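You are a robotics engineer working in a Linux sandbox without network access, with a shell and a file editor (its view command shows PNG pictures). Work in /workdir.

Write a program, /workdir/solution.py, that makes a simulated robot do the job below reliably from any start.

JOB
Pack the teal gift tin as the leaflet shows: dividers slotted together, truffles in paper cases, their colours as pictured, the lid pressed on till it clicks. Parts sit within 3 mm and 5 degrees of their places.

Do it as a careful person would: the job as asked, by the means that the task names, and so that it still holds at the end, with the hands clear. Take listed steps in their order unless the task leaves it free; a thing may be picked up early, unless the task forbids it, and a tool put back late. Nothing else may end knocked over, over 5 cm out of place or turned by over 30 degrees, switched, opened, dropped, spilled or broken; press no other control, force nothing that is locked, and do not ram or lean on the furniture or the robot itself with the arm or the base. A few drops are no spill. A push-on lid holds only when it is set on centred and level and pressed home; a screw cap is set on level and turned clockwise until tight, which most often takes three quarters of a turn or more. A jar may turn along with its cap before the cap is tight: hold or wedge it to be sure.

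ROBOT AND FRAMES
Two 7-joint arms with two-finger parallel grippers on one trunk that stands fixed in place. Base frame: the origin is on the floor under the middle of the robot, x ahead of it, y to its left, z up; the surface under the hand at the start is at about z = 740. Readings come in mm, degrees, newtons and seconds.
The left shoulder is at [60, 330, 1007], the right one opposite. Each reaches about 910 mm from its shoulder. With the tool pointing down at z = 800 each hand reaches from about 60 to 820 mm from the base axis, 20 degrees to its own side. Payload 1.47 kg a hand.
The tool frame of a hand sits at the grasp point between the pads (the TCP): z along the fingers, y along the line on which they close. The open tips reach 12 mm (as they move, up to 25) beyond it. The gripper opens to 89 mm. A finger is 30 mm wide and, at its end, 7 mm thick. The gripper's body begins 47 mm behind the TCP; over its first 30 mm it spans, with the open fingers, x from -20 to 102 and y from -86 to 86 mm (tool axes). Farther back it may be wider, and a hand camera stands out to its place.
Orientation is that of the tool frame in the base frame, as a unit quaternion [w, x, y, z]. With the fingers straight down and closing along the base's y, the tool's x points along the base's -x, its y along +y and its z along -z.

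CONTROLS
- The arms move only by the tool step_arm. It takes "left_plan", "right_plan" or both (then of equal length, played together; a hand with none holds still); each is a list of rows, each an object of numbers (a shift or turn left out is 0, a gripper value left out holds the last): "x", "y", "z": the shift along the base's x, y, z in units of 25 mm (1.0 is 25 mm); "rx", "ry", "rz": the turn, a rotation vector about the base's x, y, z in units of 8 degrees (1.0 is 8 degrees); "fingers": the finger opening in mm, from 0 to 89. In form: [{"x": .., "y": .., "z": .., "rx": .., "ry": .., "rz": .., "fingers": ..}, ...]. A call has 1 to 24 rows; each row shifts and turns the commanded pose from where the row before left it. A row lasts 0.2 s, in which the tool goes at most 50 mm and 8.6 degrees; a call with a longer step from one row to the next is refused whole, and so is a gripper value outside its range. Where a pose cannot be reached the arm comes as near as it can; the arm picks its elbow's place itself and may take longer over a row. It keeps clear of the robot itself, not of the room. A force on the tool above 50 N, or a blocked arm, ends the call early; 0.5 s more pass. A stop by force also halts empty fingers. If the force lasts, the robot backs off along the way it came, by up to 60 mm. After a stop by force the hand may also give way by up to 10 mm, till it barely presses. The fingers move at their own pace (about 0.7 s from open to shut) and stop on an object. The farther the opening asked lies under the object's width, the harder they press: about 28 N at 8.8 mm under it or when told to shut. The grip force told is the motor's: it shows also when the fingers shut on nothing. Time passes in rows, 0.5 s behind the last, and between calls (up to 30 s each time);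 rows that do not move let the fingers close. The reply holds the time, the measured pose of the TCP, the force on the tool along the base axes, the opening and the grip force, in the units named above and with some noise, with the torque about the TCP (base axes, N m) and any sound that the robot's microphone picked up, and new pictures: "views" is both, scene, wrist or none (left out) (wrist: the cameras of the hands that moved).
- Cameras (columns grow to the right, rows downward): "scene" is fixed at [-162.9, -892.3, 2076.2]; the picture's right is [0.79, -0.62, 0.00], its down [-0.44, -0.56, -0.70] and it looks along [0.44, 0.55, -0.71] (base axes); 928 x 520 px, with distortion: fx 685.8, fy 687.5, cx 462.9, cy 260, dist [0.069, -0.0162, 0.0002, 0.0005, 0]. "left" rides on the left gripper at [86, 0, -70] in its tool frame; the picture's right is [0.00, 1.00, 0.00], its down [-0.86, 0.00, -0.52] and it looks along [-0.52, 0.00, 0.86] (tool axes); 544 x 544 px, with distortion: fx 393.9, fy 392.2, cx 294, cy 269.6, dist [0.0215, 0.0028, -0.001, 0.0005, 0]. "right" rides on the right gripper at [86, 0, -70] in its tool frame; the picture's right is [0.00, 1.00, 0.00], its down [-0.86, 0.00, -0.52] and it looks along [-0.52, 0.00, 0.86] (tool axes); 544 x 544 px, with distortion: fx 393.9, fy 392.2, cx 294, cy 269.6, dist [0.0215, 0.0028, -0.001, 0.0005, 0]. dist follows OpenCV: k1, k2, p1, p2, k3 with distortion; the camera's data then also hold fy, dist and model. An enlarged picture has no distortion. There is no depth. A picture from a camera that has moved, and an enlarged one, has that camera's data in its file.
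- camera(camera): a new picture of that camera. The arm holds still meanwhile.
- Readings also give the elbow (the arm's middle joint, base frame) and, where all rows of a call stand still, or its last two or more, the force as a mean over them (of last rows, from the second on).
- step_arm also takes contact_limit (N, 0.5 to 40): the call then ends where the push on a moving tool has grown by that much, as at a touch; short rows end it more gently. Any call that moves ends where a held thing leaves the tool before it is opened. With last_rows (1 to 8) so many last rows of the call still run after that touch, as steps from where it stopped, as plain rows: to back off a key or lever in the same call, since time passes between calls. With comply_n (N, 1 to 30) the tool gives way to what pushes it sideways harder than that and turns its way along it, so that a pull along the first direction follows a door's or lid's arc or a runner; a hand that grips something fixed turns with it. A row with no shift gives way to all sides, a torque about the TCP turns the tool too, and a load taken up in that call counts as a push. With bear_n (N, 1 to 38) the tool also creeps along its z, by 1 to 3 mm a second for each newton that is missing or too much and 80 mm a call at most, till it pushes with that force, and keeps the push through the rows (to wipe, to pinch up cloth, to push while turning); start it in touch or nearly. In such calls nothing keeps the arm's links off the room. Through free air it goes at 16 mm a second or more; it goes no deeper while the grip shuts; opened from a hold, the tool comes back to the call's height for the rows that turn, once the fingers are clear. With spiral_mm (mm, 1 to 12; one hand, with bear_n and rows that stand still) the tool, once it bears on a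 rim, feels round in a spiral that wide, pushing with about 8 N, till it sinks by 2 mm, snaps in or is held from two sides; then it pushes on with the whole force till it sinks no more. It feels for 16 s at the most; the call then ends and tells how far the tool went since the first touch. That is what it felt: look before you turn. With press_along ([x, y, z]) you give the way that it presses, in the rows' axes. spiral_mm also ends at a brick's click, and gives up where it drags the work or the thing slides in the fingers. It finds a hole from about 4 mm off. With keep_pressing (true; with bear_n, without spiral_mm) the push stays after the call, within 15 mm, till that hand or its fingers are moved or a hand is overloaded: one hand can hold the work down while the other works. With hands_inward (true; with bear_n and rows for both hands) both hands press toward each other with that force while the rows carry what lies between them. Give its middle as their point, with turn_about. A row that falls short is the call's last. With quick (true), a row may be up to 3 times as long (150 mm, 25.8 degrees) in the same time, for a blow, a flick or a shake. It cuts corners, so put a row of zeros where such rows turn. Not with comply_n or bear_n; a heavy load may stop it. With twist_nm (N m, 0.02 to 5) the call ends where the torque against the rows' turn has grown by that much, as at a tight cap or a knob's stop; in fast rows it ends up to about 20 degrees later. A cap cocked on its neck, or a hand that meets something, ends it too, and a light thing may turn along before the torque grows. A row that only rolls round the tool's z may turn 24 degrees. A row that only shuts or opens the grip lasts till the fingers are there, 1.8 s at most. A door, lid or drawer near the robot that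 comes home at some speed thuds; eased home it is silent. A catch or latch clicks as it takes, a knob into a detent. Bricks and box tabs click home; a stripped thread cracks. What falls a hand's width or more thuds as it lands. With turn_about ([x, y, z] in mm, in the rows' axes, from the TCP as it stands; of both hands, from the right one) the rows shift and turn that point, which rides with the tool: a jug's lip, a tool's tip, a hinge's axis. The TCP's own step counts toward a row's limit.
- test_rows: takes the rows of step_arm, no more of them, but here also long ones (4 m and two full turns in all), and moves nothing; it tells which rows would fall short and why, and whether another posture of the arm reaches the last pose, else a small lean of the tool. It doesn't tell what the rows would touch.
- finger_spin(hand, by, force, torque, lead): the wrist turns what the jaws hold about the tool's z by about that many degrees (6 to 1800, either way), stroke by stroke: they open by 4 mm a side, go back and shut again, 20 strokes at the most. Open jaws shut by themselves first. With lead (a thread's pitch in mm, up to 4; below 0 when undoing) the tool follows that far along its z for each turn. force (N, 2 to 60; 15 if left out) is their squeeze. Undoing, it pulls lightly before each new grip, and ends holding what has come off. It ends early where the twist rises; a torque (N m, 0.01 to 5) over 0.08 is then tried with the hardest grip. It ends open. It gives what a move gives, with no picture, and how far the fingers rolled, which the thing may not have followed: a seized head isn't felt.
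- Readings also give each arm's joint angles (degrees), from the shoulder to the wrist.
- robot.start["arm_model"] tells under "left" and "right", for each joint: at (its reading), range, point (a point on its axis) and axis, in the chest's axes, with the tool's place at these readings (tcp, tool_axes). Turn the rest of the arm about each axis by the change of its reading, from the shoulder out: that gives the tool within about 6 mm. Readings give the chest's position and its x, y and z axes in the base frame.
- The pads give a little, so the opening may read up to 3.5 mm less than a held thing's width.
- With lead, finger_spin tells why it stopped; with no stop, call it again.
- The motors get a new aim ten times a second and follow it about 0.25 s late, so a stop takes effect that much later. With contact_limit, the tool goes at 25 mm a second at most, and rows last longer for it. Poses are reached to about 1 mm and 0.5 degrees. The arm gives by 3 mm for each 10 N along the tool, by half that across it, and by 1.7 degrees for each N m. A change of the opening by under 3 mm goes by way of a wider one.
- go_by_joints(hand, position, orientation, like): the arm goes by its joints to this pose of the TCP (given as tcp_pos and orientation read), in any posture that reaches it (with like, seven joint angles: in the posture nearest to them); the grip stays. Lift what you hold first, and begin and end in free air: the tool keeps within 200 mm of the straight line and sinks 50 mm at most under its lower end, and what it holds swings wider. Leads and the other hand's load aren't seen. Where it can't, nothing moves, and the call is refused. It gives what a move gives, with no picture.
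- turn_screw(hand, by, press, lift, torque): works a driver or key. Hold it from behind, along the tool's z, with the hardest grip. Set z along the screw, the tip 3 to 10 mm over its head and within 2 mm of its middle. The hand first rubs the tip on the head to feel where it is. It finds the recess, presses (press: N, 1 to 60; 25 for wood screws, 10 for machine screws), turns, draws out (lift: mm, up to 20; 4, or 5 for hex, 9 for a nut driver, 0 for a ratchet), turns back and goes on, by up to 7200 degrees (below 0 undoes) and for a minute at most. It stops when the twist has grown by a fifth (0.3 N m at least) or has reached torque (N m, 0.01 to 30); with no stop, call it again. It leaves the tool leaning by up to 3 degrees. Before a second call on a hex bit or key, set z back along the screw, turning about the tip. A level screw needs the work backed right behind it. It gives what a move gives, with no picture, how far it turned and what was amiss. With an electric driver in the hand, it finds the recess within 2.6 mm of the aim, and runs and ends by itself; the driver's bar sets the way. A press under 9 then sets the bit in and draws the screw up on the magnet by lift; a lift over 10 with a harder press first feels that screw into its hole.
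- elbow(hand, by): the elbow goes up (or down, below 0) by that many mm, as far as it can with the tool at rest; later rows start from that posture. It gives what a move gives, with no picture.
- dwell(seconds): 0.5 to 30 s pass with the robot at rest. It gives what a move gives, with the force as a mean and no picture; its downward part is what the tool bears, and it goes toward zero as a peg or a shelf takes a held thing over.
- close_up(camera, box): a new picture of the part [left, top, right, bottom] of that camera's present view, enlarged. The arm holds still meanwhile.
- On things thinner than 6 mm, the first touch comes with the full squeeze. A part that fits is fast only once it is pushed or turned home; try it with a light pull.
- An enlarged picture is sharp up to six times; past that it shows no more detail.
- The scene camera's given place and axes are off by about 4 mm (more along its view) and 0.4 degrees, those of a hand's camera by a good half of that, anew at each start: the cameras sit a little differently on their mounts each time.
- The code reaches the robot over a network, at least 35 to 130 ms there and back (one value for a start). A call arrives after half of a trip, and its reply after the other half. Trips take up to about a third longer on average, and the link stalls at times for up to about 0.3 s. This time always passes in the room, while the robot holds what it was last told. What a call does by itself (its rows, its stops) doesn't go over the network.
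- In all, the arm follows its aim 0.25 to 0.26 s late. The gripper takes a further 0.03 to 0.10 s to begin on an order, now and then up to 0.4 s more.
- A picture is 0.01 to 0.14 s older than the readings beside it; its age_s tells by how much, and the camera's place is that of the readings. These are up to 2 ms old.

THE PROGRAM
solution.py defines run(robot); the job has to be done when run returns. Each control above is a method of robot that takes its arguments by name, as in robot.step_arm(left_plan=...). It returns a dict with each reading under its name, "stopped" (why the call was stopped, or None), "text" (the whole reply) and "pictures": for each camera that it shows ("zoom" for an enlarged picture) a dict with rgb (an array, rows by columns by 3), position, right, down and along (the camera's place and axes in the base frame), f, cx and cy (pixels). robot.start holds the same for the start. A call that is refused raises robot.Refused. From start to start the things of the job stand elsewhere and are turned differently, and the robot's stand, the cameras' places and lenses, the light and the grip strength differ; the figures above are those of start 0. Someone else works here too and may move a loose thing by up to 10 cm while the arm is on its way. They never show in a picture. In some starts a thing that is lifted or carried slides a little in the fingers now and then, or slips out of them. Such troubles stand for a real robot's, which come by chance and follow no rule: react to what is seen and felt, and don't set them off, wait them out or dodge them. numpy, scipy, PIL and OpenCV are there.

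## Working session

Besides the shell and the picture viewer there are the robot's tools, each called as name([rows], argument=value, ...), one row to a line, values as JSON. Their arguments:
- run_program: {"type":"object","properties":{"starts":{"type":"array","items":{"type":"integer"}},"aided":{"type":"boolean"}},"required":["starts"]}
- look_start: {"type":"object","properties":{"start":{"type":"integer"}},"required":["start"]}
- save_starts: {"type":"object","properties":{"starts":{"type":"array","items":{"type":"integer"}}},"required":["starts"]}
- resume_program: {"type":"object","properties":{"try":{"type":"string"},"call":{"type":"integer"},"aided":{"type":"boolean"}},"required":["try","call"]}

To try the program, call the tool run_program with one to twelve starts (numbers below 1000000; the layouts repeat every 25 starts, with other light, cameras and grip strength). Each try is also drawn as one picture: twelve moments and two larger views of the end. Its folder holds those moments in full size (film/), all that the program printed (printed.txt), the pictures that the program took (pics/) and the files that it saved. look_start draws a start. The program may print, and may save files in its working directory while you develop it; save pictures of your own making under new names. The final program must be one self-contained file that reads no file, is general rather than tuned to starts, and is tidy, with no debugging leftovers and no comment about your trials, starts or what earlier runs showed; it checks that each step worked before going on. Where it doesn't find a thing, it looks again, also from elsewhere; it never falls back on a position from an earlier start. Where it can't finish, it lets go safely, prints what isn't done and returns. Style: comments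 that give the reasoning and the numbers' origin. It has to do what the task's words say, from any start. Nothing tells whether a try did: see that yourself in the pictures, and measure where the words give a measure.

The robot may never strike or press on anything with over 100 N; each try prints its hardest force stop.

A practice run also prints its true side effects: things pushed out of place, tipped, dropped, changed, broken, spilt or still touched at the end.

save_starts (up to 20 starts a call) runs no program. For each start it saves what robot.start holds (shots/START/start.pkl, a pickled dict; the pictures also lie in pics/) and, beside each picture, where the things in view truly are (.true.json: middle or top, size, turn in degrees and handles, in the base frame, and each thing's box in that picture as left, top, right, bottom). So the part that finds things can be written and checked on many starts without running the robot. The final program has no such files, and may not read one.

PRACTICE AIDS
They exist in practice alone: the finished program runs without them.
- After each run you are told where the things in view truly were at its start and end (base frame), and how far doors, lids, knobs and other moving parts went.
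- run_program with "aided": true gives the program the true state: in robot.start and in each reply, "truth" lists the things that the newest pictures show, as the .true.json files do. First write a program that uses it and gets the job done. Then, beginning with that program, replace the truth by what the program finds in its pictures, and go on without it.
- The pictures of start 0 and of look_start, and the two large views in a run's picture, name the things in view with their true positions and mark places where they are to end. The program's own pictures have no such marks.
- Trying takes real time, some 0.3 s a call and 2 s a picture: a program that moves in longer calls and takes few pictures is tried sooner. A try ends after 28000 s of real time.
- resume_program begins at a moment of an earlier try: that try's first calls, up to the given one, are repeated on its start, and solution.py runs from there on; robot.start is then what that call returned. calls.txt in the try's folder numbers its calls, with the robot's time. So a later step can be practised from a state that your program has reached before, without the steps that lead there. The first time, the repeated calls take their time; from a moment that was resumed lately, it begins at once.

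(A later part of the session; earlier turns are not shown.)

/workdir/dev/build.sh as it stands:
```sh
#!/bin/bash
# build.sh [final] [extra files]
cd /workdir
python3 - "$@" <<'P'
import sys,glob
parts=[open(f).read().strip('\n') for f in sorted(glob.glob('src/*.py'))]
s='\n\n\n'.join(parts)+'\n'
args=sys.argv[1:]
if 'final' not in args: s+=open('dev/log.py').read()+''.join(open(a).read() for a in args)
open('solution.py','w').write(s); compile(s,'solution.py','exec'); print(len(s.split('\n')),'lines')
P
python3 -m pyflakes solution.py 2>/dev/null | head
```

run_program(starts=[20,23,24,1,3,10], aided=true)

```text
start 20: the program ran to its end; ended at 1510 s after 896 calls; force stops 0; side effects: none; picture: runs/038_start20/film.png
truly, at the start (base frame, mm): gift tin middle [513.0, 74.0, 776.0], turned 113.0 degrees; long divider middle [745.0, 275.0, 771.0], turned -90.0 degrees; short divider middle [673.0, 275.0, 771.0], turned -90.0 degrees; short divider middle [709.0, 275.0, 771.0], turned -90.0 degrees; paper case middle [613.0, 290.0, 763.0], turned -147.0 degrees; dark truffle middle [664.0, -117.0, 774.0], turned -90.0 degrees; paper case middle [495.0, 278.0, 763.0], turned 11.0 degrees; coconut truffle middle [604.0, -117.0, 774.0], turned -40.0 degrees; paper case middle [449.0, 359.0, 763.0], turned -18.0 degrees; pistachio truffle middle [664.0, -233.0, 774.0], turned 10.0 degrees; paper case middle [603.0, 218.0, 763.0], turned 76.0 degrees; pistachio truffle middle [604.0, -175.0, 774.0], turned 60.0 degrees; paper case middle [697.0, 363.0, 763.0], turned -91.0 degrees; coconut truffle middle [604.0, -233.0, 774.0], turned 110.0 degrees; paper case middle [627.0, 372.0, 763.0], turned 162.0 degrees; dark truffle middle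 [664.0, -175.0, 774.0], turned 160.0 degrees
truly, at the end (base frame, mm): gift tin middle [514.0, 75.0, 776.0], turned 113.0 degrees; long divider middle [514.0, 75.0, 773.0], turned -67.0 degrees; short divider middle [504.0, 99.0, 773.0], turned 23.0 degrees; short divider middle [524.0, 51.0, 773.0], turned 23.0 degrees; paper case middle [518.0, 132.0, 769.0], turned 121.0 degrees; dark truffle middle [469.0, 114.0, 777.0], turned -33.0 degrees; paper case middle [538.0, 85.0, 769.0], turned -81.0 degrees; coconut truffle middle [490.0, 65.0, 777.0], turned -15.0 degrees; paper case middle [560.0, 37.0, 769.0], turned -107.0 degrees; pistachio truffle middle [509.0, 15.0, 777.0], turned -51.0 degrees; paper case middle [469.0, 112.0, 769.0], turned -19.0 degrees; pistachio truffle middle [518.0, 131.0, 777.0], turned 142.0 degrees; paper case middle [490.0, 65.0, 769.0], turned -179.0 degrees; coconut truffle middle [538.0, 84.0, 777.0], turned 125.0 degrees; paper case middle [510.0, 17.0, 769.0], turned 69.0 degrees; dark truffle middle [560.0, 36.0, 777.0], turned 168.0 degrees
DROP travel 2 paper case 1: it slipped out of the fingers
DROP travel 1 paper case 2: it slipped out of the fingers
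DROP travel 1 paper case 5: it slipped out of the fingers
DROP travel 4 truffle 1 (pistachio): it slipped out of the fingers
DROP travel 1 truffle 2 (coconut): it slipped out of the fingers
DROP travel 1 truffle 4 (dark): it slipped out of the fingers
DROP rise 39 truffle 5 (coconut): it slipped out of the fingers
DROP rise 38 the lid: it slipped out of the fingers
The tin is packed.
t=1510 calls=896 pics=153

start 23: the program ran to its end; ended at 1494 s after 941 calls; force stops 0; side effects: none; picture: runs/038_start23/film.png
truly, at the start (base frame, mm): gift tin middle [539.0, 10.0, 776.0], turned -90.0 degrees; long divider middle [745.0, 225.0, 771.0], turned -90.0 degrees; short divider middle [673.0, 225.0, 771.0], turned -90.0 degrees; short divider middle [709.0, 225.0, 771.0], turned -90.0 degrees; paper case middle [436.0, 106.0, 763.0], turned 80.0 degrees; dark truffle middle [664.0, -167.0, 774.0], turned -90.0 degrees; paper case middle [442.0, 209.0, 763.0], turned 108.0 degrees; coconut truffle middle [604.0, -167.0, 774.0], turned -40.0 degrees; paper case middle [546.0, 366.0, 763.0], turned 135.0 degrees; pistachio truffle middle [664.0, -283.0, 774.0], turned 10.0 degrees; paper case middle [568.0, 252.0, 763.0], turned -37.0 degrees; pistachio truffle middle [604.0, -225.0, 774.0], turned 60.0 degrees; paper case middle [445.0, 321.0, 763.0], turned 121.0 degrees; coconut truffle middle [604.0, -283.0, 774.0], turned 110.0 degrees; paper case middle [654.0, 351.0, 763.0], turned -90.0 degrees; dark truffle middle [664.0, -225.0, 774.0], turned 160.0 degrees
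truly, at the end (base frame, mm): gift tin middle [540.0, 10.0, 776.0], turned -90.0 degrees; long divider middle [540.0, 10.0, 773.0], turned -90.0 degrees; short divider middle [540.0, 36.0, 773.0], turned -1.0 degrees; short divider middle [540.0, -16.0, 773.0], turned 0.0 degrees; paper case middle [565.0, 11.0, 769.0], turned 79.0 degrees; dark truffle middle [566.0, -42.0, 777.0], turned -60.0 degrees; paper case middle [514.0, 62.0, 769.0], turned 104.0 degrees; coconut truffle middle [513.0, 11.0, 777.0], turned -57.0 degrees; paper case middle [514.0, -42.0, 769.0], turned 144.0 degrees; pistachio truffle middle [513.0, -43.0, 777.0], turned -122.0 degrees; paper case middle [566.0, -42.0, 769.0], turned -36.0 degrees; pistachio truffle middle [565.0, 63.0, 777.0], turned 19.0 degrees; paper case middle [513.0, 10.0, 769.0], turned 118.0 degrees; coconut truffle middle [566.0, 10.0, 777.0], turned -170.0 degrees; paper case middle [565.0, 61.0, 769.0], turned -90.0 degrees; dark truffle middle [513.0, 62.0, 777.0], turned 140.0 degrees
the first short divider: it slipped out of the fingers
DROP travel 2 paper case 2: it slipped out of the fingers
DROP rise 28 paper case 3: it slipped out of the fingers
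DROP rise 13 paper case 4: it slipped out of the fingers
DROP travel 3 truffle 1 (pistachio): it slipped out of the fingers
DROP travel 1 truffle 4 (dark): it slipped out of the fingers
DROP travel 2 truffle 5 (coconut): it slipped out of the fingers
DROP travel 2 the lid: it slipped out of the fingers
The tin is packed.
t=1494 calls=941 pics=154

start 24: the program ran to its end; ended at 1119 s after 676 calls; force stops 0; side effects: none; picture: runs/038_start24/film.png
truly, at the start (base frame, mm): gift tin middle [452.0, 36.0, 776.0], turned 63.0 degrees; long divider middle [745.0, 325.0, 771.0], turned -90.0 degrees; short divider middle [673.0, 325.0, 771.0], turned -90.0 degrees; short divider middle [709.0, 325.0, 771.0], turned -90.0 degrees; paper case middle [448.0, 322.0, 763.0], turned -123.0 degrees; dark truffle middle [664.0, -67.0, 774.0], turned -90.0 degrees; paper case middle [579.0, 171.0, 763.0], turned -107.0 degrees; coconut truffle middle [604.0, -67.0, 774.0], turned -40.0 degrees; paper case middle [595.0, 331.0, 763.0], turned -82.0 degrees; pistachio truffle middle [664.0, -183.0, 774.0], turned 10.0 degrees; paper case middle [618.0, 245.0, 763.0], turned -76.0 degrees; pistachio truffle middle [604.0, -125.0, 774.0], turned 60.0 degrees; paper case middle [547.0, 491.0, 763.0], turned 126.0 degrees; coconut truffle middle [604.0, -183.0, 774.0], turned 110.0 degrees; paper case middle [501.0, 187.0, 763.0], turned -136.0 degrees; dark truffle middle [664.0, -125.0, 774.0], turned 160.0 degrees
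truly, at the end (base frame, mm): gift tin middle [461.0, 35.0, 777.0], turned 63.0 degrees; long divider middle [460.0, 35.0, 773.0], turned -117.0 degrees; short divider middle [449.0, 12.0, 772.0], turned -28.0 degrees; short divider middle [473.0, 58.0, 774.0], turned -27.0 degrees; paper case middle [438.0, 48.0, 768.0], turned -126.0 degrees; dark truffle middle [664.0, -67.0, 774.0], turned -90.0 degrees; paper case middle [461.0, 93.0, 770.0], turned -111.0 degrees; coconut truffle middle [604.0, -67.0, 774.0], turned -40.0 degrees; paper case middle [491.0, 20.0, 779.0], turned -111.0 degrees; pistachio truffle middle [412.0, 4.0, 774.0], turned -18.0 degrees; paper case middle [460.0, -23.0, 770.0], turned -78.0 degrees; pistachio truffle middle [604.0, -125.0, 774.0], turned 60.0 degrees; paper case middle [413.0, 4.0, 766.0], turned 37.0 degrees; coconut truffle middle [604.0, -183.0, 774.0], turned 110.0 degrees; paper case middle [508.0, 70.0, 773.0], turned -135.0 degrees; dark truffle middle [664.0, -125.0, 774.0], turned 160.0 degrees
DROP travel 2 paper case 1: it slipped out of the fingers
DROP rise 1 paper case 3: it slipped out of the fingers
DROP travel 1 paper case 4: it slipped out of the fingers
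DROP travel 2 paper case 5: it slipped out of the fingers
DROP travel 2 paper case 6: it slipped out of the fingers
paper case 5: a case lies tipped in its cell
paper case 5: a case lies tipped in its cell
paper case 5: a case lies tipped in its cell
paper case 5: a case lies tipped in its cell
paper case 5: a case lies tipped in its cell
paper case 5: a case lies tipped in its cell
paper case 5: a case lies tipped in its cell
Stopped: paper case 5 did not work out. Not done: paper case 5, paper case 6, truffle 1 (pistachio), truffle 2 (coconut), truffle 3 (dark), truffle 4 (dark), truffle 5 (coconut), truffle 6 (pistachio), the lid
t=1119 calls=676 pics=123

start 1: the program ran to its end; ended at 1644 s after 1041 calls; force stops 0; side effects: none; picture: runs/038_start1/film.png
truly, at the start (base frame, mm): gift tin middle [590.0, -65.0, 776.0], turned 20.0 degrees; long divider middle [836.0, 161.0, 771.0], turned -89.0 degrees; short divider middle [764.0, 160.0, 771.0], turned -89.0 degrees; short divider middle [800.0, 160.0, 771.0], turned -89.0 degrees; paper case middle [613.0, 236.0, 763.0], turned -110.0 degrees; dark truffle middle [761.0, -233.0, 774.0], turned -89.0 degrees; paper case middle [629.0, 78.0, 763.0], turned 4.0 degrees; coconut truffle middle [701.0, -233.0, 774.0], turned -39.0 degrees; paper case middle [727.0, 306.0, 763.0], turned 166.0 degrees; pistachio truffle middle [762.0, -349.0, 774.0], turned 11.0 degrees; paper case middle [612.0, 314.0, 763.0], turned 62.0 degrees; pistachio truffle middle [702.0, -291.0, 774.0], turned 61.0 degrees; paper case middle [546.0, 157.0, 763.0], turned 139.0 degrees; coconut truffle middle [702.0, -349.0, 774.0], turned 111.0 degrees; paper case middle [534.0, 68.0, 763.0], turned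 -43.0 degrees; dark truffle middle [762.0, -291.0, 774.0], turned 161.0 degrees
truly, at the end (base frame, mm): gift tin middle [614.0, -40.0, 776.0], turned 60.0 degrees; long divider middle [614.0, -40.0, 773.0], turned -120.0 degrees; short divider middle [601.0, -63.0, 773.0], turned -30.0 degrees; short divider middle [627.0, -17.0, 773.0], turned -30.0 degrees; paper case middle [618.0, 18.0, 769.0], turned -105.0 degrees; dark truffle middle [618.0, 19.0, 777.0], turned -159.0 degrees; paper case middle [663.0, -7.0, 769.0], turned 6.0 degrees; coconut truffle middle [636.0, -53.0, 777.0], turned -31.0 degrees; paper case middle [592.0, -28.0, 769.0], turned 167.0 degrees; pistachio truffle middle [565.0, -73.0, 777.0], turned -19.0 degrees; paper case middle [566.0, -73.0, 769.0], turned 64.0 degrees; pistachio truffle middle [662.0, -7.0, 777.0], turned -18.0 degrees; paper case middle [637.0, -53.0, 769.0], turned 141.0 degrees; coconut truffle middle [591.0, -28.0, 777.0], turned 80.0 degrees; paper case middle [611.0, -98.0, 769.0], turned -39.0 degrees; dark truffle middle [611.0, -97.0, 777.0], turned -18.0 degrees
DROP travel 1 paper case 4: it slipped out of the fingers
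DROP travel 2 truffle 1 (pistachio): it slipped out of the fingers
DROP travel 1 truffle 2 (coconut): it slipped out of the fingers
DROP travel 3 truffle 3 (dark): it slipped out of the fingers
DROP rise 4 truffle 4 (dark): it slipped out of the fingers
DROP travel 2 truffle 6 (pistachio): it slipped out of the fingers
DROP travel 1 the lid: it slipped out of the fingers
the lid: the fingers missed the knob
the lid: the fingers missed the knob
The tin is packed.
t=1644 calls=1041 pics=162

start 3: the program ran to its end; ended at 1758 s after 1036 calls; force stops 0; side effects: none; picture: runs/038_start3/film.png
truly, at the start (base frame, mm): gift tin middle [481.0, -78.0, 776.0], turned -83.0 degrees; long divider middle [745.0, 275.0, 771.0], turned -90.0 degrees; short divider middle [673.0, 275.0, 771.0], turned -90.0 degrees; short divider middle [709.0, 275.0, 771.0], turned -90.0 degrees; paper case middle [538.0, 143.0, 763.0], turned 72.0 degrees; dark truffle middle [664.0, -117.0, 774.0], turned -90.0 degrees; paper case middle [814.0, 326.0, 749.0], turned 90.0 degrees; coconut truffle middle [604.0, -117.0, 774.0], turned -40.0 degrees; paper case middle [581.0, 340.0, 763.0], turned 145.0 degrees; pistachio truffle middle [664.0, -233.0, 774.0], turned 10.0 degrees; paper case middle [679.0, 410.0, 763.0], turned 89.0 degrees; pistachio truffle middle [604.0, -175.0, 774.0], turned 60.0 degrees; paper case middle [563.0, 427.0, 763.0], turned -179.0 degrees; coconut truffle middle [604.0, -233.0, 774.0], turned 110.0 degrees; paper case middle [456.0, 401.0, 763.0], turned -150.0 degrees; dark truffle middle [664.0, -175.0, 774.0], turned 160.0 degrees
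truly, at the end (base frame, mm): gift tin middle [506.0, 3.0, 776.0], turned -102.0 degrees; long divider middle [506.0, 2.0, 773.0], turned -102.0 degrees; short divider middle [501.0, -23.0, 773.0], turned -12.0 degrees; short divider middle [512.0, 28.0, 773.0], turned -11.0 degrees; paper case middle [532.0, -3.0, 769.0], turned 66.0 degrees; dark truffle middle [492.0, 59.0, 777.0], turned -127.0 degrees; paper case middle [542.0, 48.0, 769.0], turned 95.0 degrees; coconut truffle middle [531.0, -2.0, 777.0], turned -57.0 degrees; paper case middle [481.0, 7.0, 769.0], turned 140.0 degrees; pistachio truffle middle [542.0, 49.0, 777.0], turned -36.0 degrees; paper case middle [470.0, -43.0, 769.0], turned 93.0 degrees; pistachio truffle middle [471.0, -42.0, 777.0], turned 46.0 degrees; paper case middle [491.0, 59.0, 769.0], turned 177.0 degrees; coconut truffle middle [481.0, 7.0, 777.0], turned 91.0 degrees; paper case middle [522.0, -53.0, 769.0], turned -155.0 degrees; dark truffle middle [522.0, -52.0, 777.0], turned 20.0 degrees
DROP rise 5 paper case 4: it slipped out of the fingers
DROP travel 2 paper case 5: it slipped out of the fingers
DROP travel 4 paper case 6: it slipped out of the fingers
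DROP travel 1 truffle 1 (pistachio): it slipped out of the fingers
DROP travel 3 truffle 3 (dark): it slipped out of the fingers
DROP travel 1 truffle 4 (dark): it slipped out of the fingers
truffle 4 (dark): it slipped out of the fingers
truffle 4 (dark): it slipped out of the fingers
DROP travel 1 truffle 5 (coconut): it slipped out of the fingers
DROP rise 15 the lid: it slipped out of the fingers
The tin is packed.
t=1758 calls=1036 pics=178

start 10: the program ran to its end; ended at 1376 s after 823 calls; force stops 0; side effects: none; picture: runs/038_start10/film.png
truly, at the start (base frame, mm): gift tin middle [506.0, 31.0, 776.0], turned 25.0 degrees; long divider middle [745.0, 225.0, 771.0], turned -90.0 degrees; short divider middle [673.0, 225.0, 771.0], turned -90.0 degrees; short divider middle [709.0, 225.0, 771.0], turned -90.0 degrees; paper case middle [436.0, 167.0, 763.0], turned -160.0 degrees; dark truffle middle [664.0, -167.0, 774.0], turned -90.0 degrees; paper case middle [534.0, 264.0, 763.0], turned 6.0 degrees; coconut truffle middle [604.0, -167.0, 774.0], turned -40.0 degrees; paper case middle [596.0, 377.0, 763.0], turned 53.0 degrees; pistachio truffle middle [664.0, -283.0, 774.0], turned 10.0 degrees; paper case middle [459.0, 328.0, 763.0], turned 142.0 degrees; pistachio truffle middle [604.0, -225.0, 774.0], turned 60.0 degrees; paper case middle [605.0, 182.0, 763.0], turned -94.0 degrees; coconut truffle middle [604.0, -283.0, 774.0], turned 110.0 degrees; paper case middle [675.0, 364.0, 763.0], turned 72.0 degrees; dark truffle middle [664.0, -225.0, 774.0], turned 160.0 degrees
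truly, at the end (base frame, mm): gift tin middle [530.0, 31.0, 776.0], turned 25.0 degrees; long divider middle [530.0, 31.0, 773.0], turned 25.0 degrees; short divider middle [507.0, 20.0, 773.0], turned -65.0 degrees; short divider middle [554.0, 42.0, 773.0], turned -65.0 degrees; paper case middle [588.0, 29.0, 769.0], turned -172.0 degrees; dark truffle middle [494.0, -15.0, 777.0], turned 17.0 degrees; paper case middle [519.0, 54.0, 769.0], turned -85.0 degrees; coconut truffle middle [540.0, 8.0, 777.0], turned 58.0 degrees; paper case middle [541.0, 7.0, 769.0], turned -29.0 degrees; pistachio truffle middle [471.0, 32.0, 777.0], turned 117.0 degrees; paper case middle [494.0, -15.0, 769.0], turned 51.0 degrees; pistachio truffle middle [587.0, 30.0, 777.0], turned 159.0 degrees; paper case middle [566.0, 77.0, 769.0], turned 177.0 degrees; coconut truffle middle [519.0, 54.0, 777.0], turned -137.0 degrees; paper case middle [472.0, 31.0, 769.0], turned -20.0 degrees; dark truffle middle [565.0, 77.0, 777.0], turned -99.0 degrees
DROP travel 3 paper case 3: it slipped out of the fingers
DROP travel 2 paper case 4: it slipped out of the fingers
DROP rise 34 truffle 3 (dark): it slipped out of the fingers
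DROP rise 49 truffle 4 (dark): it slipped out of the fingers
DROP travel 1 truffle 6 (pistachio): it slipped out of the fingers
DROP travel 1 the lid: it slipped out of the fingers
the lid: the fingers missed the knob
the lid: the fingers missed the knob
The tin is packed.
t=1376 calls=823 pics=133
```

```bash
cd /workdir && dev/build.sh && ls runs | tail -8 && grep -v "^  step_arm\|^step_arm" runs/038_start24/log.txt | head -150; wc -l src/*.py
```

```text
1939 lines
037_start8
037_start9
038_start1
038_start10
038_start20
038_start23
038_start24
038_start3
   8.6 c2    > find_tin 
   8.6 c2     > survey 
  25.6 c16    = survey -> None None v5
  33.3 c19   = find_tin -> None <454.1,36.7,753.5 y63.0 t0.0> v6
  33.3 c19   > survey 
  63.8 c35   = survey -> None <454.1,36.7,753.5 y63.0 t0.0> v11
  63.8 c35   = plan_tin  left <lambda> -> (<462.1,36.7,753.5 y63.0 t0.0> 10.00) 
  63.8 c35   > move_tin  <462.1,36.7,753.5 y63.0 t0.0> 10.00
  86.6 c40    = approach right <501.7,12.4,812.8 y63.0 t0.0> -> 0.64 err [ 0.1 -0.3]
  88.6 c41    = grip right 0 -> 3.10 25.1N
  91.3 c43    = push right tips [510.2  12.6 798. ] short by -0.3
  94.4 c45    = grip right 14 -> 13.90 0.1N
  94.4 c45   = move_tin -> None <462.1,36.7,753.5 y63.0 t0.0> v11
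  94.4 c45   > find_tin 
 105.0 c52   = find_tin -> None <463.6,36.8,753.5 y63.0 t0.0> v12
 105.0 c52   > calibrate  right
 132.8 c69   = calibrate -> None [0.85 2.5  1.68] [ 0.14 -0.27  0.48] <462.9,35.9,753.0 y62.3 t0.2> eye  TRUE tin [462.0, 36.0, 776.0] y63.0 (est-true [ 0.9 -0.1]);
 132.8 c69   > calibrate  left
 161.8 c87   = calibrate -> None [1.64 0.68 0.64] [ 0.06 -0.01  0.38] <462.4,35.7,753.2 y62.6 t0.1> eye  TRUE tin [462.0, 36.0, 776.0] y63.0 (est-true [ 0.4 -0.3]);
 167.3 c89   = inspect  -> v027 TRUE tin [462.0, 36.0, 776.0] y63.0 (est-true [ 0.3 -0.4]);
 167.3 c89   = done the long divider v027 False None
 175.0 c91   = spot_standing v028 (<745.6,324.4,771.0 y-90.3 t0.0> 0.99) TRUE long divider [745.0, 325.0, 771.0] y-90.0 t0
 175.0 c91   > take the long divider left <745.6,324.4,771.0 y-90.3 t0.0>
 184.3 c95    = approach left <745.6,324.4,799.3 y-90.3 t0.0> 13.00 -> -0.46 err [-0.3  0.3]
 185.7 c96    = grip left 0 -> 1.60 23.5N
 188.7 c98   = take -> (left <0.0,0.0,28.3 y0.0 t0.0>) 
 188.7 c98   > insert the long divider left <0.0,0.0,28.3 y0.0 t0.0>
 191.9 c100   = follow_tin  left -> (True v029) <462.5,35.7,753.2 y62.6 t0.1> TRUE long divider [461.0, 35.0, 844.0] y-117.0 t0
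 191.9 c100   > watch the long divider left <0.0,0.0,28.3 y0.0 t0.0>
 195.9 c103    = spot_held v030 (<461.3,36.1,843.3 y-117.2 t0.8> 0.84) TRUE long divider [461.0, 35.0, 844.0] y-117.0 t0
 204.1 c105   = watch -> <-1.5,-0.0,29.0 y-0.0 t0.7> 
 215.3 c114   = approach left <461.6,34.1,843.1 y-117.4 t0.7> 0.00 -> -0.20 err [0.3 0.3]
 218.7 c115   = push left tips [461.8  34.4 776.4] short by 0.8
 220.1 c116   = grip left 10 -> 9.90 0.2N
 226.6 c120  = inspect  -> v031 TRUE tin [462.0, 36.0, 776.0] y63.0 (est-true [ 0.7 -0.7]); l[-1 -1 19] y0 t0
 226.6 c120  = done the long divider v031 False skew 0.0 flush False
 226.6 c120  > press the long divider left
 230.7 c123   = follow_tin  left -> (True v032) <462.3,35.6,753.2 y62.5 t0.1> TRUE gift tin [462.0, 36.0, 776.0] y63.0 t0
 235.0 c125   = push left tips [486.6  81.5 786. ] short by 4.9
 240.9 c128   = push left tips [439.2 -11.4 784.3] short by 3.1
 245.4 c132  = inspect  -> v033 TRUE tin [462.0, 36.0, 776.0] y63.0 (est-true [ 0.7 -0.6]); l[ 0  0 19] y0 t0
 245.4 c132  = done the long divider v033 True skew -0.0 flush True
 245.4 c132  = done the first short divider v033 False None
 249.9 c134  = spot_standing v034 (<709.6,323.9,771.0 y-90.3 t0.0> 0.99) TRUE short divider [709.0, 325.0, 771.0] y-90.0 t0
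 249.9 c134  > take the first short divider left <709.6,323.9,771.0 y-90.3 t0.0>
 260.8 c138   = approach left <709.7,347.9,799.3 y-90.3 t0.0> 13.00 -> -0.76 err [ 0.6 -0. ]
 262.1 c139   = grip left 0 -> 1.50 24.2N
 265.1 c141  = take -> (left <24.0,0.0,28.3 y0.0 t0.0>) 
 265.1 c141  > insert the first short divider left <24.0,0.0,28.3 y0.0 t0.0>
 268.1 c143   = follow_tin  left -> (True v035) <462.4,35.3,753.2 y62.6 t0.1> TRUE short divider [474.0, 58.0, 845.0] y-27.0 t0
 268.1 c143   > watch the first short divider left <24.0,0.0,28.3 y0.0 t0.0>
 273.1 c146    = spot_held v036 (<474.8,58.1,846.0 y-27.3 t0.6> 0.51) TRUE short divider [474.0, 58.0, 845.0] y-27.0 t0
 280.2 c148   = watch -> <23.7,-0.0,26.0 y-0.0 t0.7> 
 285.6 c152   = approach left <453.0,69.5,839.9 y-27.4 t0.8> 0.00 -> -0.55 err [ 0.5 -0. ]
 288.9 c153   = push left tips [453.4  69.1 776.1] short by 4.3
 290.5 c154   = grip left 10 -> 10.00 0.2N
 295.4 c158  = inspect  -> v037 TRUE tin [462.0, 36.0, 776.0] y63.0 (est-true [ 0.4 -0.6]); l[ 0  0 19] y0 t0 s[26  0 20] y0 t0
 295.4 c158  = done the first short divider v037 False skew -0.1 flush False
 295.4 c158  > press the first short divider left
 300.7 c160   = follow_tin  left -> (True v038) <462.6,35.4,753.2 y62.5 t0.1> TRUE short divider [474.0, 59.0, 773.0] y-27.0 t0
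 305.1 c162   = push left tips [452.4  70.4 786.1] short by 5.1
 310.7 c165   = push left tips [499.4  46.  785.9] short by 4.7
 317.0 c169  = inspect  -> v039 TRUE tin [462.0, 35.0, 776.0] y63.0 (est-true [0.6 0.2]); l[ 0  0 19] y0 t0 s[26  0 20] y0 t0
 317.0 c169  = done the first short divider v039 True skew -0.1 flush True
 317.0 c169  = done the second short divider v039 False None
 321.7 c171  = spot_standing v040 (<674.7,325.2,771.0 y-90.3 t0.0> 0.99) TRUE short divider [674.0, 325.0, 771.0] y-90.0 t0
 321.7 c171  > take the second short divider left <674.7,325.2,771.0 y-90.3 t0.0>
 338.3 c180   = approach left <674.9,349.2,799.3 y-90.3 t0.0> 13.00 -> 0.04 err [-0.2 -0. ]
 339.9 c181   = grip left 0 -> 1.80 24.0N
 342.9 c183  = take -> (left <24.0,0.0,28.3 y0.0 t0.0>) 
 342.9 c183  > insert the second short divider left <24.0,0.0,28.3 y0.0 t0.0>
 349.3 c188   = follow_tin  left -> (True v041) <462.7,35.2,753.2 y62.5 t0.1> TRUE short divider [451.0, 12.0, 843.0] y-28.0 t0
 349.3 c188   > watch the second short divider left <24.0,0.0,28.3 y0.0 t0.0>
 354.3 c191    = spot_held v042 (<451.7,11.0,842.4 y-27.5 t0.6> 0.72) TRUE short divider [451.0, 12.0, 843.0] y-28.0 t0
 361.4 c193   = watch -> <24.9,-0.0,29.0 y0.0 t0.9> 
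 365.5 c196   = approach left <428.1,24.0,842.8 y-27.5 t1.0> 0.00 -> 0.24 err [-0.   0.1]
 368.9 c197   = push left tips [428.9  23.3 776.6] short by 0.3
 370.1 c198   = grip left 10 -> 10.20 0.1N
 374.8 c202  = inspect  -> v043 TRUE tin [462.0, 35.0, 776.0] y63.0 (est-true [0.7 0.2]); l[ 0  0 19] y0 t0 s[-25   0  19] y0 t0 s[26  0 20] y0 t0
 374.8 c202  = done the second short divider v043 False skew -0.4 flush False
 374.8 c202  > press the second short divider left
 380.4 c204   = follow_tin  left -> (True v044) <462.6,35.2,753.2 y62.6 t0.1> TRUE short divider [450.0, 13.0, 773.0] y-28.0 t0
 384.9 c206   = push left tips [427.   23.6 783.7] short by 2.6
 390.5 c209   = push left tips [474.    0.4 786. ] short by 4.8
 396.9 c213  = inspect  -> v045 TRUE tin [462.0, 35.0, 776.0] y63.0 (est-true [0.7 0.2]); l[ 0  0 19] y0 t0 s[-25  -1  19] y0 t1 s[26  0 20] y0 t0
 396.9 c213  = done the second short divider v045 True skew -0.4 flush True
 396.9 c213  = done paper case 1 v045 False None
 396.9 c213  > take paper case 1
 401.4 c215   = fit_case (v046) (<501.4,186.9,753.5 y0.0 t0.0> 0.96) TRUE paper case [501.0, 187.0, 763.0] y-136.0 t0
 415.0 c224   = approach left <501.4,186.9,793.3 y-27.5 t0.0> 6.50 -> 0.24 err [-0.4 -0.1]
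 416.4 c225   = grip left 14.00 -> 13.60 0.1N
 421.7 c229   = grip left 0.00 -> 0.00 22.6N
 421.7 c229   DROP paper case 1 travel 2
 422.9 c230   = grip left 0 -> 0.00 22.5N
 422.9 c230  ! take Slip('it slipped out of the fingers')
 424.9 c232  = inspect  -> v047 TRUE tin [462.0, 35.0, 776.0] y63.0 (est-true [0.8 0.4]); l[ 0  0 19] y0 t0 s[-25  -1  19] y0 t1 s[26  0 20] y0 t0
 424.9 c232  = done paper case 1 v047 False None
 424.9 c232  > take paper case 1
 430.9 c234   = fit_case (v048) (<547.5,491.2,753.5 y0.0 t0.0> 0.92) TRUE paper case [547.0, 491.0, 763.0] y126.0 t0
 444.6 c243   = approach left <547.5,491.2,793.3 y62.6 t0.0> 6.50 -> -0.36 err [0.7 0.1]
 446.0 c244   = grip left 14.00 -> 14.20 0.1N
 449.0 c246  = take -> left 
 449.0 c246  > put paper case 1 left
 452.6 c248   = follow_tin  left -> (True v049) <462.8,35.3,753.2 y62.4 t0.1> TRUE paper case [415.0, 1.0, 831.0] y35.0 t1
 464.5 c256   = approach left <415.4,1.2,802.4 y-27.6 t0.0> 5 -> 0.31 err [-0.1  0.5]
 465.9 c257   = grip left 0 -> 0.00 22.9N
 470.6 c261  = inspect  -> v050 TRUE tin [462.0, 35.0, 776.0] y63.0 (est-true [0.8 0.3]); l[ 0  0 19] y0 t0 s[-25  -1  19] y0 t1 s[26  0 20] y0 t0 pa[ 1  0 10]
 470.6 c261  = done paper case 1 v050 True [0.2 1. ] t0
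 470.6 c261  = done paper case 2 v050 False None
 470.6 c261  > take paper case 2
 474.7 c263   = fit_case (v051) (<448.5,321.8,753.5 y0.0 t0.0> 1.00) TRUE paper case [448.0, 322.0, 763.0] y-123.0 t0
 488.4 c272   = approach left <448.5,321.8,793.3 y-27.4 t0.0> 6.50 -> 0.24 err [-0.4 -0.7]
 489.7 c273   = grip left 14.00 -> 14.70 0.0N
 492.7 c275  = take -> left 
 492.7 c275  > put paper case 2 left
 495.1 c277   = follow_tin  left -> (True v052) <462.5,35.2,753.2 y62.5 t0.1> TRUE paper case [438.0, 47.0, 831.0] y-124.0 t1
 499.9 c279   = approach left <439.2,47.3,802.4 y-27.5 t0.0> 5 -> -0.06 err [-0.  -0.5]
 501.2 c280   = grip left 0 -> 0.00 22.6N
 506.0 c284  = inspect  -> v053 TRUE tin [462.0, 35.0, 776.0] y63.0 (est-true [0.7 0.3]); l[ 0  0 19] y0 t0 s[-25  -1  19] y0 t1 s[26  0 20] y0 t0 pa[ 1  0 10] pa[ 1  0 10]
 506.0 c284  = done paper case 2 v053 True [0.  0.3] t0
 506.0 c284  = done paper case 3 v053 False None
 506.0 c284  > take paper case 3
 510.5 c286   = fit_case (v054) (<595.4,330.8,753.5 y-0.0 t0.0> 0.91) TRUE paper case [595.0, 331.0, 763.0] y-82.0 t0
 521.7 c293   = approach left <595.4,330.8,793.3 y-27.4 t0.0> 6.50 -> 0.44 err [ 0.1 -0.4]
 523.3 c294   = grip left 14.00 -> 14.40 0.0N
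 527.6 c297   = grip left 0.00 -> 0.00 20.8N
 527.6 c297   DROP paper case 3 rise 1
 528.8 c298   = grip left 0 -> 0.00 21.2N
 528.8 c298  ! take Slip('it slipped out of the fingers')
 533.1 c301  = inspect  -> v055 TRUE tin [462.0, 35.0, 776.0] y63.0 (est-true [0.7 0.3]); l[ 0  0 19] y0 t0 s[-25  -1  19] y0 t1 s[26  0 20] y0 t0 pa[ 1  0 10] pa[ 1  0 10]
 533.1 c301  = done paper case 3 v055 False None
 533.1 c301  > take paper case 3
 537.4 c303   = fit_case (v056) (<579.4,170.9,753.5 y-0.0 t0.0> 0.95) TRUE paper case [579.0, 171.0, 763.0] y-107.0 t0
 548.7 c310   = approach left <579.4,170.9,793.3 y-27.4 t0.0> 6.50 -> 0.24 err [ 0.3 -0.5]
 550.1 c311   = grip left 14.00 -> 14.40 0.0N
 553.0 c313  = take -> left 
 553.0 c313  > put paper case 3 left
 554.8 c315   = follow_tin  left -> (True v057) <462.5,35.2,753.2 y62.6 t0.1> TRUE paper case [463.0, 94.0, 829.0] y-109.0 t1
 560.7 c318   = approach left <463.2,93.6,802.3 y-27.4 t0.0> 5 -> -0.53 err [0.3 0.3]
 562.1 c319   = grip left 0 -> 0.00 22.5N
 566.8 c323  = inspect  -> v058 TRUE tin [462.0, 35.0, 776.0] y63.0 (est-true [1.  0.3]); l[ 0  0 19] y0 t0 s[-25  -1  19] y0 t1 s[26  0 20] y0 t0 pa[ 1  0 10] pa[ 1  0 10] pa[ 1  0 10]
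 566.8 c323  = done paper case 3 v058 True [0.1 0.7] t0
 566.8 c323  = done paper case 4 v058 False None
 566.8 c323  > take paper case 4
 571.3 c325   = fit_case (v059) (<618.8,244.8,753.5 y0.0 t0.0> 0.92) TRUE paper case [618.0, 245.0, 763.0] y-76.0 t0
 580.3 c330   = approach left <618.8,244.8,793.3 y-27.4 t0.0> 6.50 -> 0.34 err [ 0. -0.]
 582.1 c331   = grip left 14.00 -> 14.00 0.1N
 587.4 c335   = grip left 0.00 -> 0.00 22.9N
 587.4 c335   DROP paper case 4 travel 1
 588.5 c336   = grip left 0 -> 0.00 22.8N
  110 src/a_head.py
  186 src/c_view.py
  335 src/d_things.py
  305 src/e_arm.py
  252 src/f_table.py
  223 src/g_dividers.py
  133 src/h_cases.py
  135 src/i_truffles.py
   85 src/j_lid.py
   49 src/k_run.py
 1813 total
```

```bash
cd /workdir && cat src/f_table.py
```

```text
# The tin's six cells lie on a 52 mm grid. Seen from above with the tin's length from left to right, the leaflet
# shows pistachio, coconut, dark in the far row and the reverse in the near one: the same from either side.
CELLS = [(np.array([x, y, TIN_FLOOR]), kind) for y, kinds in ((26.2, ('pistachio', 'coconut', 'dark')),
                                                              (-26.2, ('dark', 'coconut', 'pistachio')))
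         for x, kind in zip((-52.2, 0, 52.2), kinds)]
MIDDLES = np.array([cell for cell, _ in CELLS])


class Table:
    """The two hands, what they have seen of the table, and the tin on it."""

    def __init__(self, robot):
        self.hands = self.left, self.right = Hand(robot, 'left'), Hand(robot, 'right')
        self.busy = self.left
        self.tin = self.inside = self.bounds = None
        self.views, self.surveys, self.leads = [], 0, {}
        self.truffles_begun = False
        for hand in self.hands:
            hand.jump(hand.home)

    def other(self, hand):
        return self.right if hand is self.left else self.left

    def use(self, hand):
        """Make room for a hand by parking the other one."""
        self.other(hand).park()
        self.busy = hand
        return hand

    def nearest(self, p):
        return sorted(self.hands, key=lambda hand: hand.distance(p))

    def survey(self):
        """Look the whole table over from 430 mm up, each time from other places.

        A view spans 590 mm, but only the 200 mm between the fingers reach the near edge, hence the close spacing.
        """
        x, aside = ((620, 0), (540, -60), (650, 25))[self.surveys % 3]
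        self.surveys += 1
        self.views, self.leads = [], {}
        for hand, ys in ((self.right, (-75, -240)), (self.left, (90, 255, 400))):
            for y in ys:
                self.use(hand).travel(hand.vantage(np.array([x, y + aside, BOARD]), 430, 0), fingers=89)
                self.views.append(hand.look())

    def off_tin(self, p):
        """How far points are outside the tin; below 0 they are inside."""
        beyond = np.abs(self.tin.into(p)[..., :2]) - [81, 55]
        return np.linalg.norm(np.maximum(beyond, 0), axis=-1) + np.minimum(beyond.max(-1), 0)

    def way_round(self, start, cell):
        """Points that lead round the tin to a cell, so that a part that slips won't fall into another one."""
        (x, y, _), side = self.tin.into(start), 85 * np.sign(cell[1])
        end = np.copysign(111, x + cell[0])
        corners = [] if y / side > 0.8 else [(end, side)] if abs(x) > 100 else [(end, -side), (end, side)]
        return [self.tin.out([*point, 0]) for point in corners + [(cell[0], side)]]

    def ground(self, p):
        return BOARD if self.inside(p) > 0 else COUNTER

    def on_leaflet(self, p):
        return p[0] > self.bounds[1][0] - 55 and self.inside(p) <= 0

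    def within_bounds(self, p):
        return np.all((self.bounds[0] < p[:2]) & (p[:2] < self.bounds[1]))

    def spotted(self, spot):
        """What `spot` finds outside the tin in the survey's pictures, as (score, place, ...), best first."""
        return distinct([find for view in self.views for find in spot(view, view.camera.p, 260)
                         if self.off_tin(find[1]) > 0 and self.within_bounds(find[1])], 25)

    def find(self, name, spot, examine, keep=False):
        """Follow up the survey's leads till one bears a close look; survey anew when they run out."""
        for fresh in range(3):
            if fresh:
                self.survey()
            if name not in self.leads:
                self.leads[name] = self.spotted(spot)
            leads = self.leads[name]
            while leads:
                lead = leads.pop(0)
                found = examine(lead[1])
                if found is not None:
                    leads[:0] = [lead] * keep
                    return found
        raise Lost(f'no {name} is to be seen')

    def find_tin(self):
        """Look round about where the tin was, then over the whole table."""
        for fresh in range(4):
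            if fresh or self.tin is None:
                self.survey()
                self.tin = max((find for view in self.views for find in tins(view)), key=lambda find: find[0])[1]
            hand = self.use(self.nearest(self.tin.p)[0])
            pose, share = spot_tin(hand.look_down(self.tin.p + TIN_RIM * UP, 330, 210), self.tin.p, 110)
            if share > 0.6:
                self.tin = pose
                return
        raise Trouble('the tin is not to be seen')

    def track_tin(self, view):
        """Update the tin's place from a picture; False if it isn't where it was."""
        pose, share = fit([view], tin_outline, self.tin, [2, 2, 0, 0, 0, 1.5], [4, 2, 1.2])
        if share > 0.55:
            self.tin = pose
        return share > 0.55

    def follow_tin(self, hand):
        """Look for the tin from where the hand hovers. True if it has stayed put, else find it for the next try."""
        view, before = hand.look(), self.tin
        if not self.track_tin(view):
            self.tin, share = spot_tin(view, before.p, 110)
            if share < 0.6:
                hand.shift(100 * UP)
                self.tin, share = spot_tin(hand.look(), before.p, 110)
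            if share < 0.6:
                self.tin = before
                raise Trouble('the tin has gone from under the hand')
        return before.gap(self.tin)[0] < 6 and before.gap(self.tin)[1] < 4, view

    def inspect(self):
        """A picture of the tin from straight above, where no wall hides any of the cells."""
        for _ in range(3):
            view = self.use(self.busy).look_down(self.tin.p + 25 * UP, 250, 112)
            if self.track_tin(view):
                return view
            self.find_tin()
        raise Trouble('the tin cannot be measured')

    def calibrate(self, hand):
        """The camera sits a few mm off its told place. Views from all round the tin agree only for its true place."""
        for enough in (0.85, 0.75, 0.6):
            self.use(hand)
            target, views = self.tin.p + 25 * UP, []
            for aside, distance, slant in ((-135, 210, 31), (-90, 260, 0), (-45, 190, 31), (0, 260, 0), (45, 230, 45),
                                           (90, 260, 0), (135, 190, 31)):
                pose = hand.vantage(target, distance, hand.chain.azimuth(target) + aside, slant)
                if hand.reaches(pose):
                    hand.travel(pose, fingers=89)
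                    views.append(hand.look(target, 125))
            pose, share = fit(views, lambda eye: tin_outline(eye, empty=True), self.tin, [9, 9, 0.2, 0.4, 0.4, 5],
                              [7, 4, 2, 1.2, 1.2], mount_slack=[4, 4, 7, 0.5, 0.5, 0.5])
            if share > enough and len(views) > 3:
                self.tin, hand.mount = pose, views[0].told.inverse() @ views[0].camera
                return
            self.find_tin()
        raise Trouble(f'the {hand.name} camera cannot be calibrated')

    def chart(self):
        """From the survey: how far points are from anything but the tin. Also notes how far inside the board they are."""
        step, points = 4., grid([620, 80, BOARD], 600, 4.)
        seen, bare = np.zeros((2,) + points.shape[:2], bool)
        for view in self.views:
            visible = view.sees(points)
            for height in (0, TIN_RIM / 2, TIN_RIM):
                visible &= self.off_tin(points + (view.camera.p - points) * height / (view.camera.p[2] - BOARD)) > 8
            seen |= visible
            bare |= visible & (view.at(wood, points) > 0.5)
        bare = ndimage.binary_opening(bare)
        labels, _ = ndimage.label(ndimage.binary_closing(bare | (self.off_tin(points) < 10), iterations=2))
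        outline = np.argwhere(bare & (labels == np.bincount(labels[bare]).argmax()))[:, ::-1].astype(np.float32)
        corners = cv2.boxPoints(cv2.minAreaRect(outline))
        board = cv2.fillConvexPoly(np.zeros(bare.shape, np.uint8), np.rint(corners).astype(int), 1)
        # The counter is free in front of the board and to its right. Walls stand some 180 mm behind it and to its
        # left, from which the hand has to keep 130 mm.
        self.bounds = points[0, 0, :2] + step * np.array([corners.min(0), corners.max(0)]) + [[-230, -200], [50, 50]]
        inside = ndimage.distance_transform_edt(board) * step - step / 2
        taken = ndimage.binary_opening(seen & ~bare & (inside > 8), np.ones((2, 2)))
        for _, p in self.spotted(spot_cases):
            taken |= np.linalg.norm(points - p, axis=-1) < CASE_RIM + 3
        for _, _, lid in self.spotted(lids)[:1]:
            taken |= np.all(np.abs(lid.into(points)[..., :2]) < [86, 60], axis=-1)
        room = ndimage.distance_transform_edt(~taken) * step

        def reader(image):
            return lambda p: ndimage.map_coordinates(image, np.atleast_2d(p - points[0, 0]).T[1::-1] / step, order=1)
        self.inside = reader(inside)
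        return reader(room)

    def free_spot(self, hand, near):
        """A bare place on the board, within easy reach of a hand, to set something down."""
        room = self.chart()
        points = grid([600, 80, BOARD], 400, 8.).reshape(-1, 3)
        space = np.minimum(room(points), self.off_tin(points))
        merit = (np.minimum(space, 60) + 2 * np.minimum(self.inside(points), 30) - np.maximum(hand.distance(points) - 540, 0) / 4
                 - np.linalg.norm(points - near, axis=1) / 30)
        return points[merit.argmax()]

    def suits(self, hand, tin, margin=0.):
        """The tin must stand on the board, as it tilts where it overhangs, with every cell within the hand's reach."""
        return (hand.distance(tin.out(MIDDLES)).max() < hand.span - margin
                and self.inside(tin.out(MIDDLES * [1.35, 1.7, 0])).min() > margin)

    def station(self, hand):
        """See that the tin stands where this hand can work in it."""
        for _ in range(3):
            if self.suits(hand, self.tin):
                break
            self.survey()
            plan = self.plan_tin(hand, self.chart())
            if plan is None:
                break
            try:
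                self.move_tin(*plan)
            except Trouble as trouble:
                print('Moving the tin:', trouble)
                self.busy.grip(16)
            self.find_tin()
        return self.use(hand)

    def plan_tin(self, hand, room):
        """The nearest place that suits, and how high to lift the tin: clear of the board's edge, or over the cases."""
        body = np.vstack([rectangle(81 * s, 55 * s, 0, spacing=8.)[:, :3] for s in (1, 0.7, 0.4)])
        moves = [(x, y, yaw) for x in range(-160, 161, 8) for y in range(-200, 201, 8) for yaw in range(-90, 91, 10)]
        least, over = min(room(self.tin.out(body)).min() - 2, 6), None
        for x, y, yaw in sorted(moves, key=lambda move: np.hypot(*move[:2]) + 1.5 * abs(move[2])):
            def place(share):
                return Pose(self.tin.p + share * np.array([x, y, 0]), yawed(share * yaw) @ self.tin.R)
            goal = place(1)
            if self.suits(hand, goal, 10) and room(goal.out(body)).min() > 10:
                if all(room(place(share).out(body)).min() > least for share in np.arange(0.05, 1, 0.05)):
                    return goal, 10.
                over = over or (goal, 30.)
        return over

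    def move_tin(self, goal, lift):
        """Pinch the middle of a long wall, which no divider meets."""
        holds = [at_tips(np.array([0, side * 53.5, TIN_RIM - 10]), tool(yaw)) for side in (1, -1) for yaw in (0, 180)]
        ease, hand, hold = max(((min(hand.chain.ease(pose.p, pose.R) for pose in (raised(self.tin @ hold), raised(goal @ hold))),
                                 hand, hold) for hand in self.hands for hold in holds), key=lambda option: option[0])
        if ease < 0:
            raise Trouble('no wall is within reach')
        self.use(hand).travel(raised(self.tin @ hold), fingers=22)
        if hand.approach(self.tin @ hold) > 4 or not 1 < hand.grip(0) < 6:
            raise Trouble('the fingers missed the wall')
        hand.shift(lift * UP, step=5)
        hand.move((goal @ hold).shifted(lift * UP), step=5, touch=6)
        hand.shift(-(lift + 2) * UP, step=3, touch=2.5)
        hand.grip(14)
        self.tin = goal


def lids(view, near, half):
    pose, share = spot_lid(view, near, BOARD, half - 60)
    frame = pose.out(rectangle(*FRAME[:2], LID_TOP)[:, :3])
    score = share * view.sees(frame).mean()
    return [(score, pose.p, pose)] if score > 0.15 else []


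def tins(view):
    pose, share = spot_tin(view, view.camera.p, 180)
    return [(share * view.sees(pose.out(rectangle(79.5, 53.5, TIN_RIM)[:, :3])).mean(), pose)]
```

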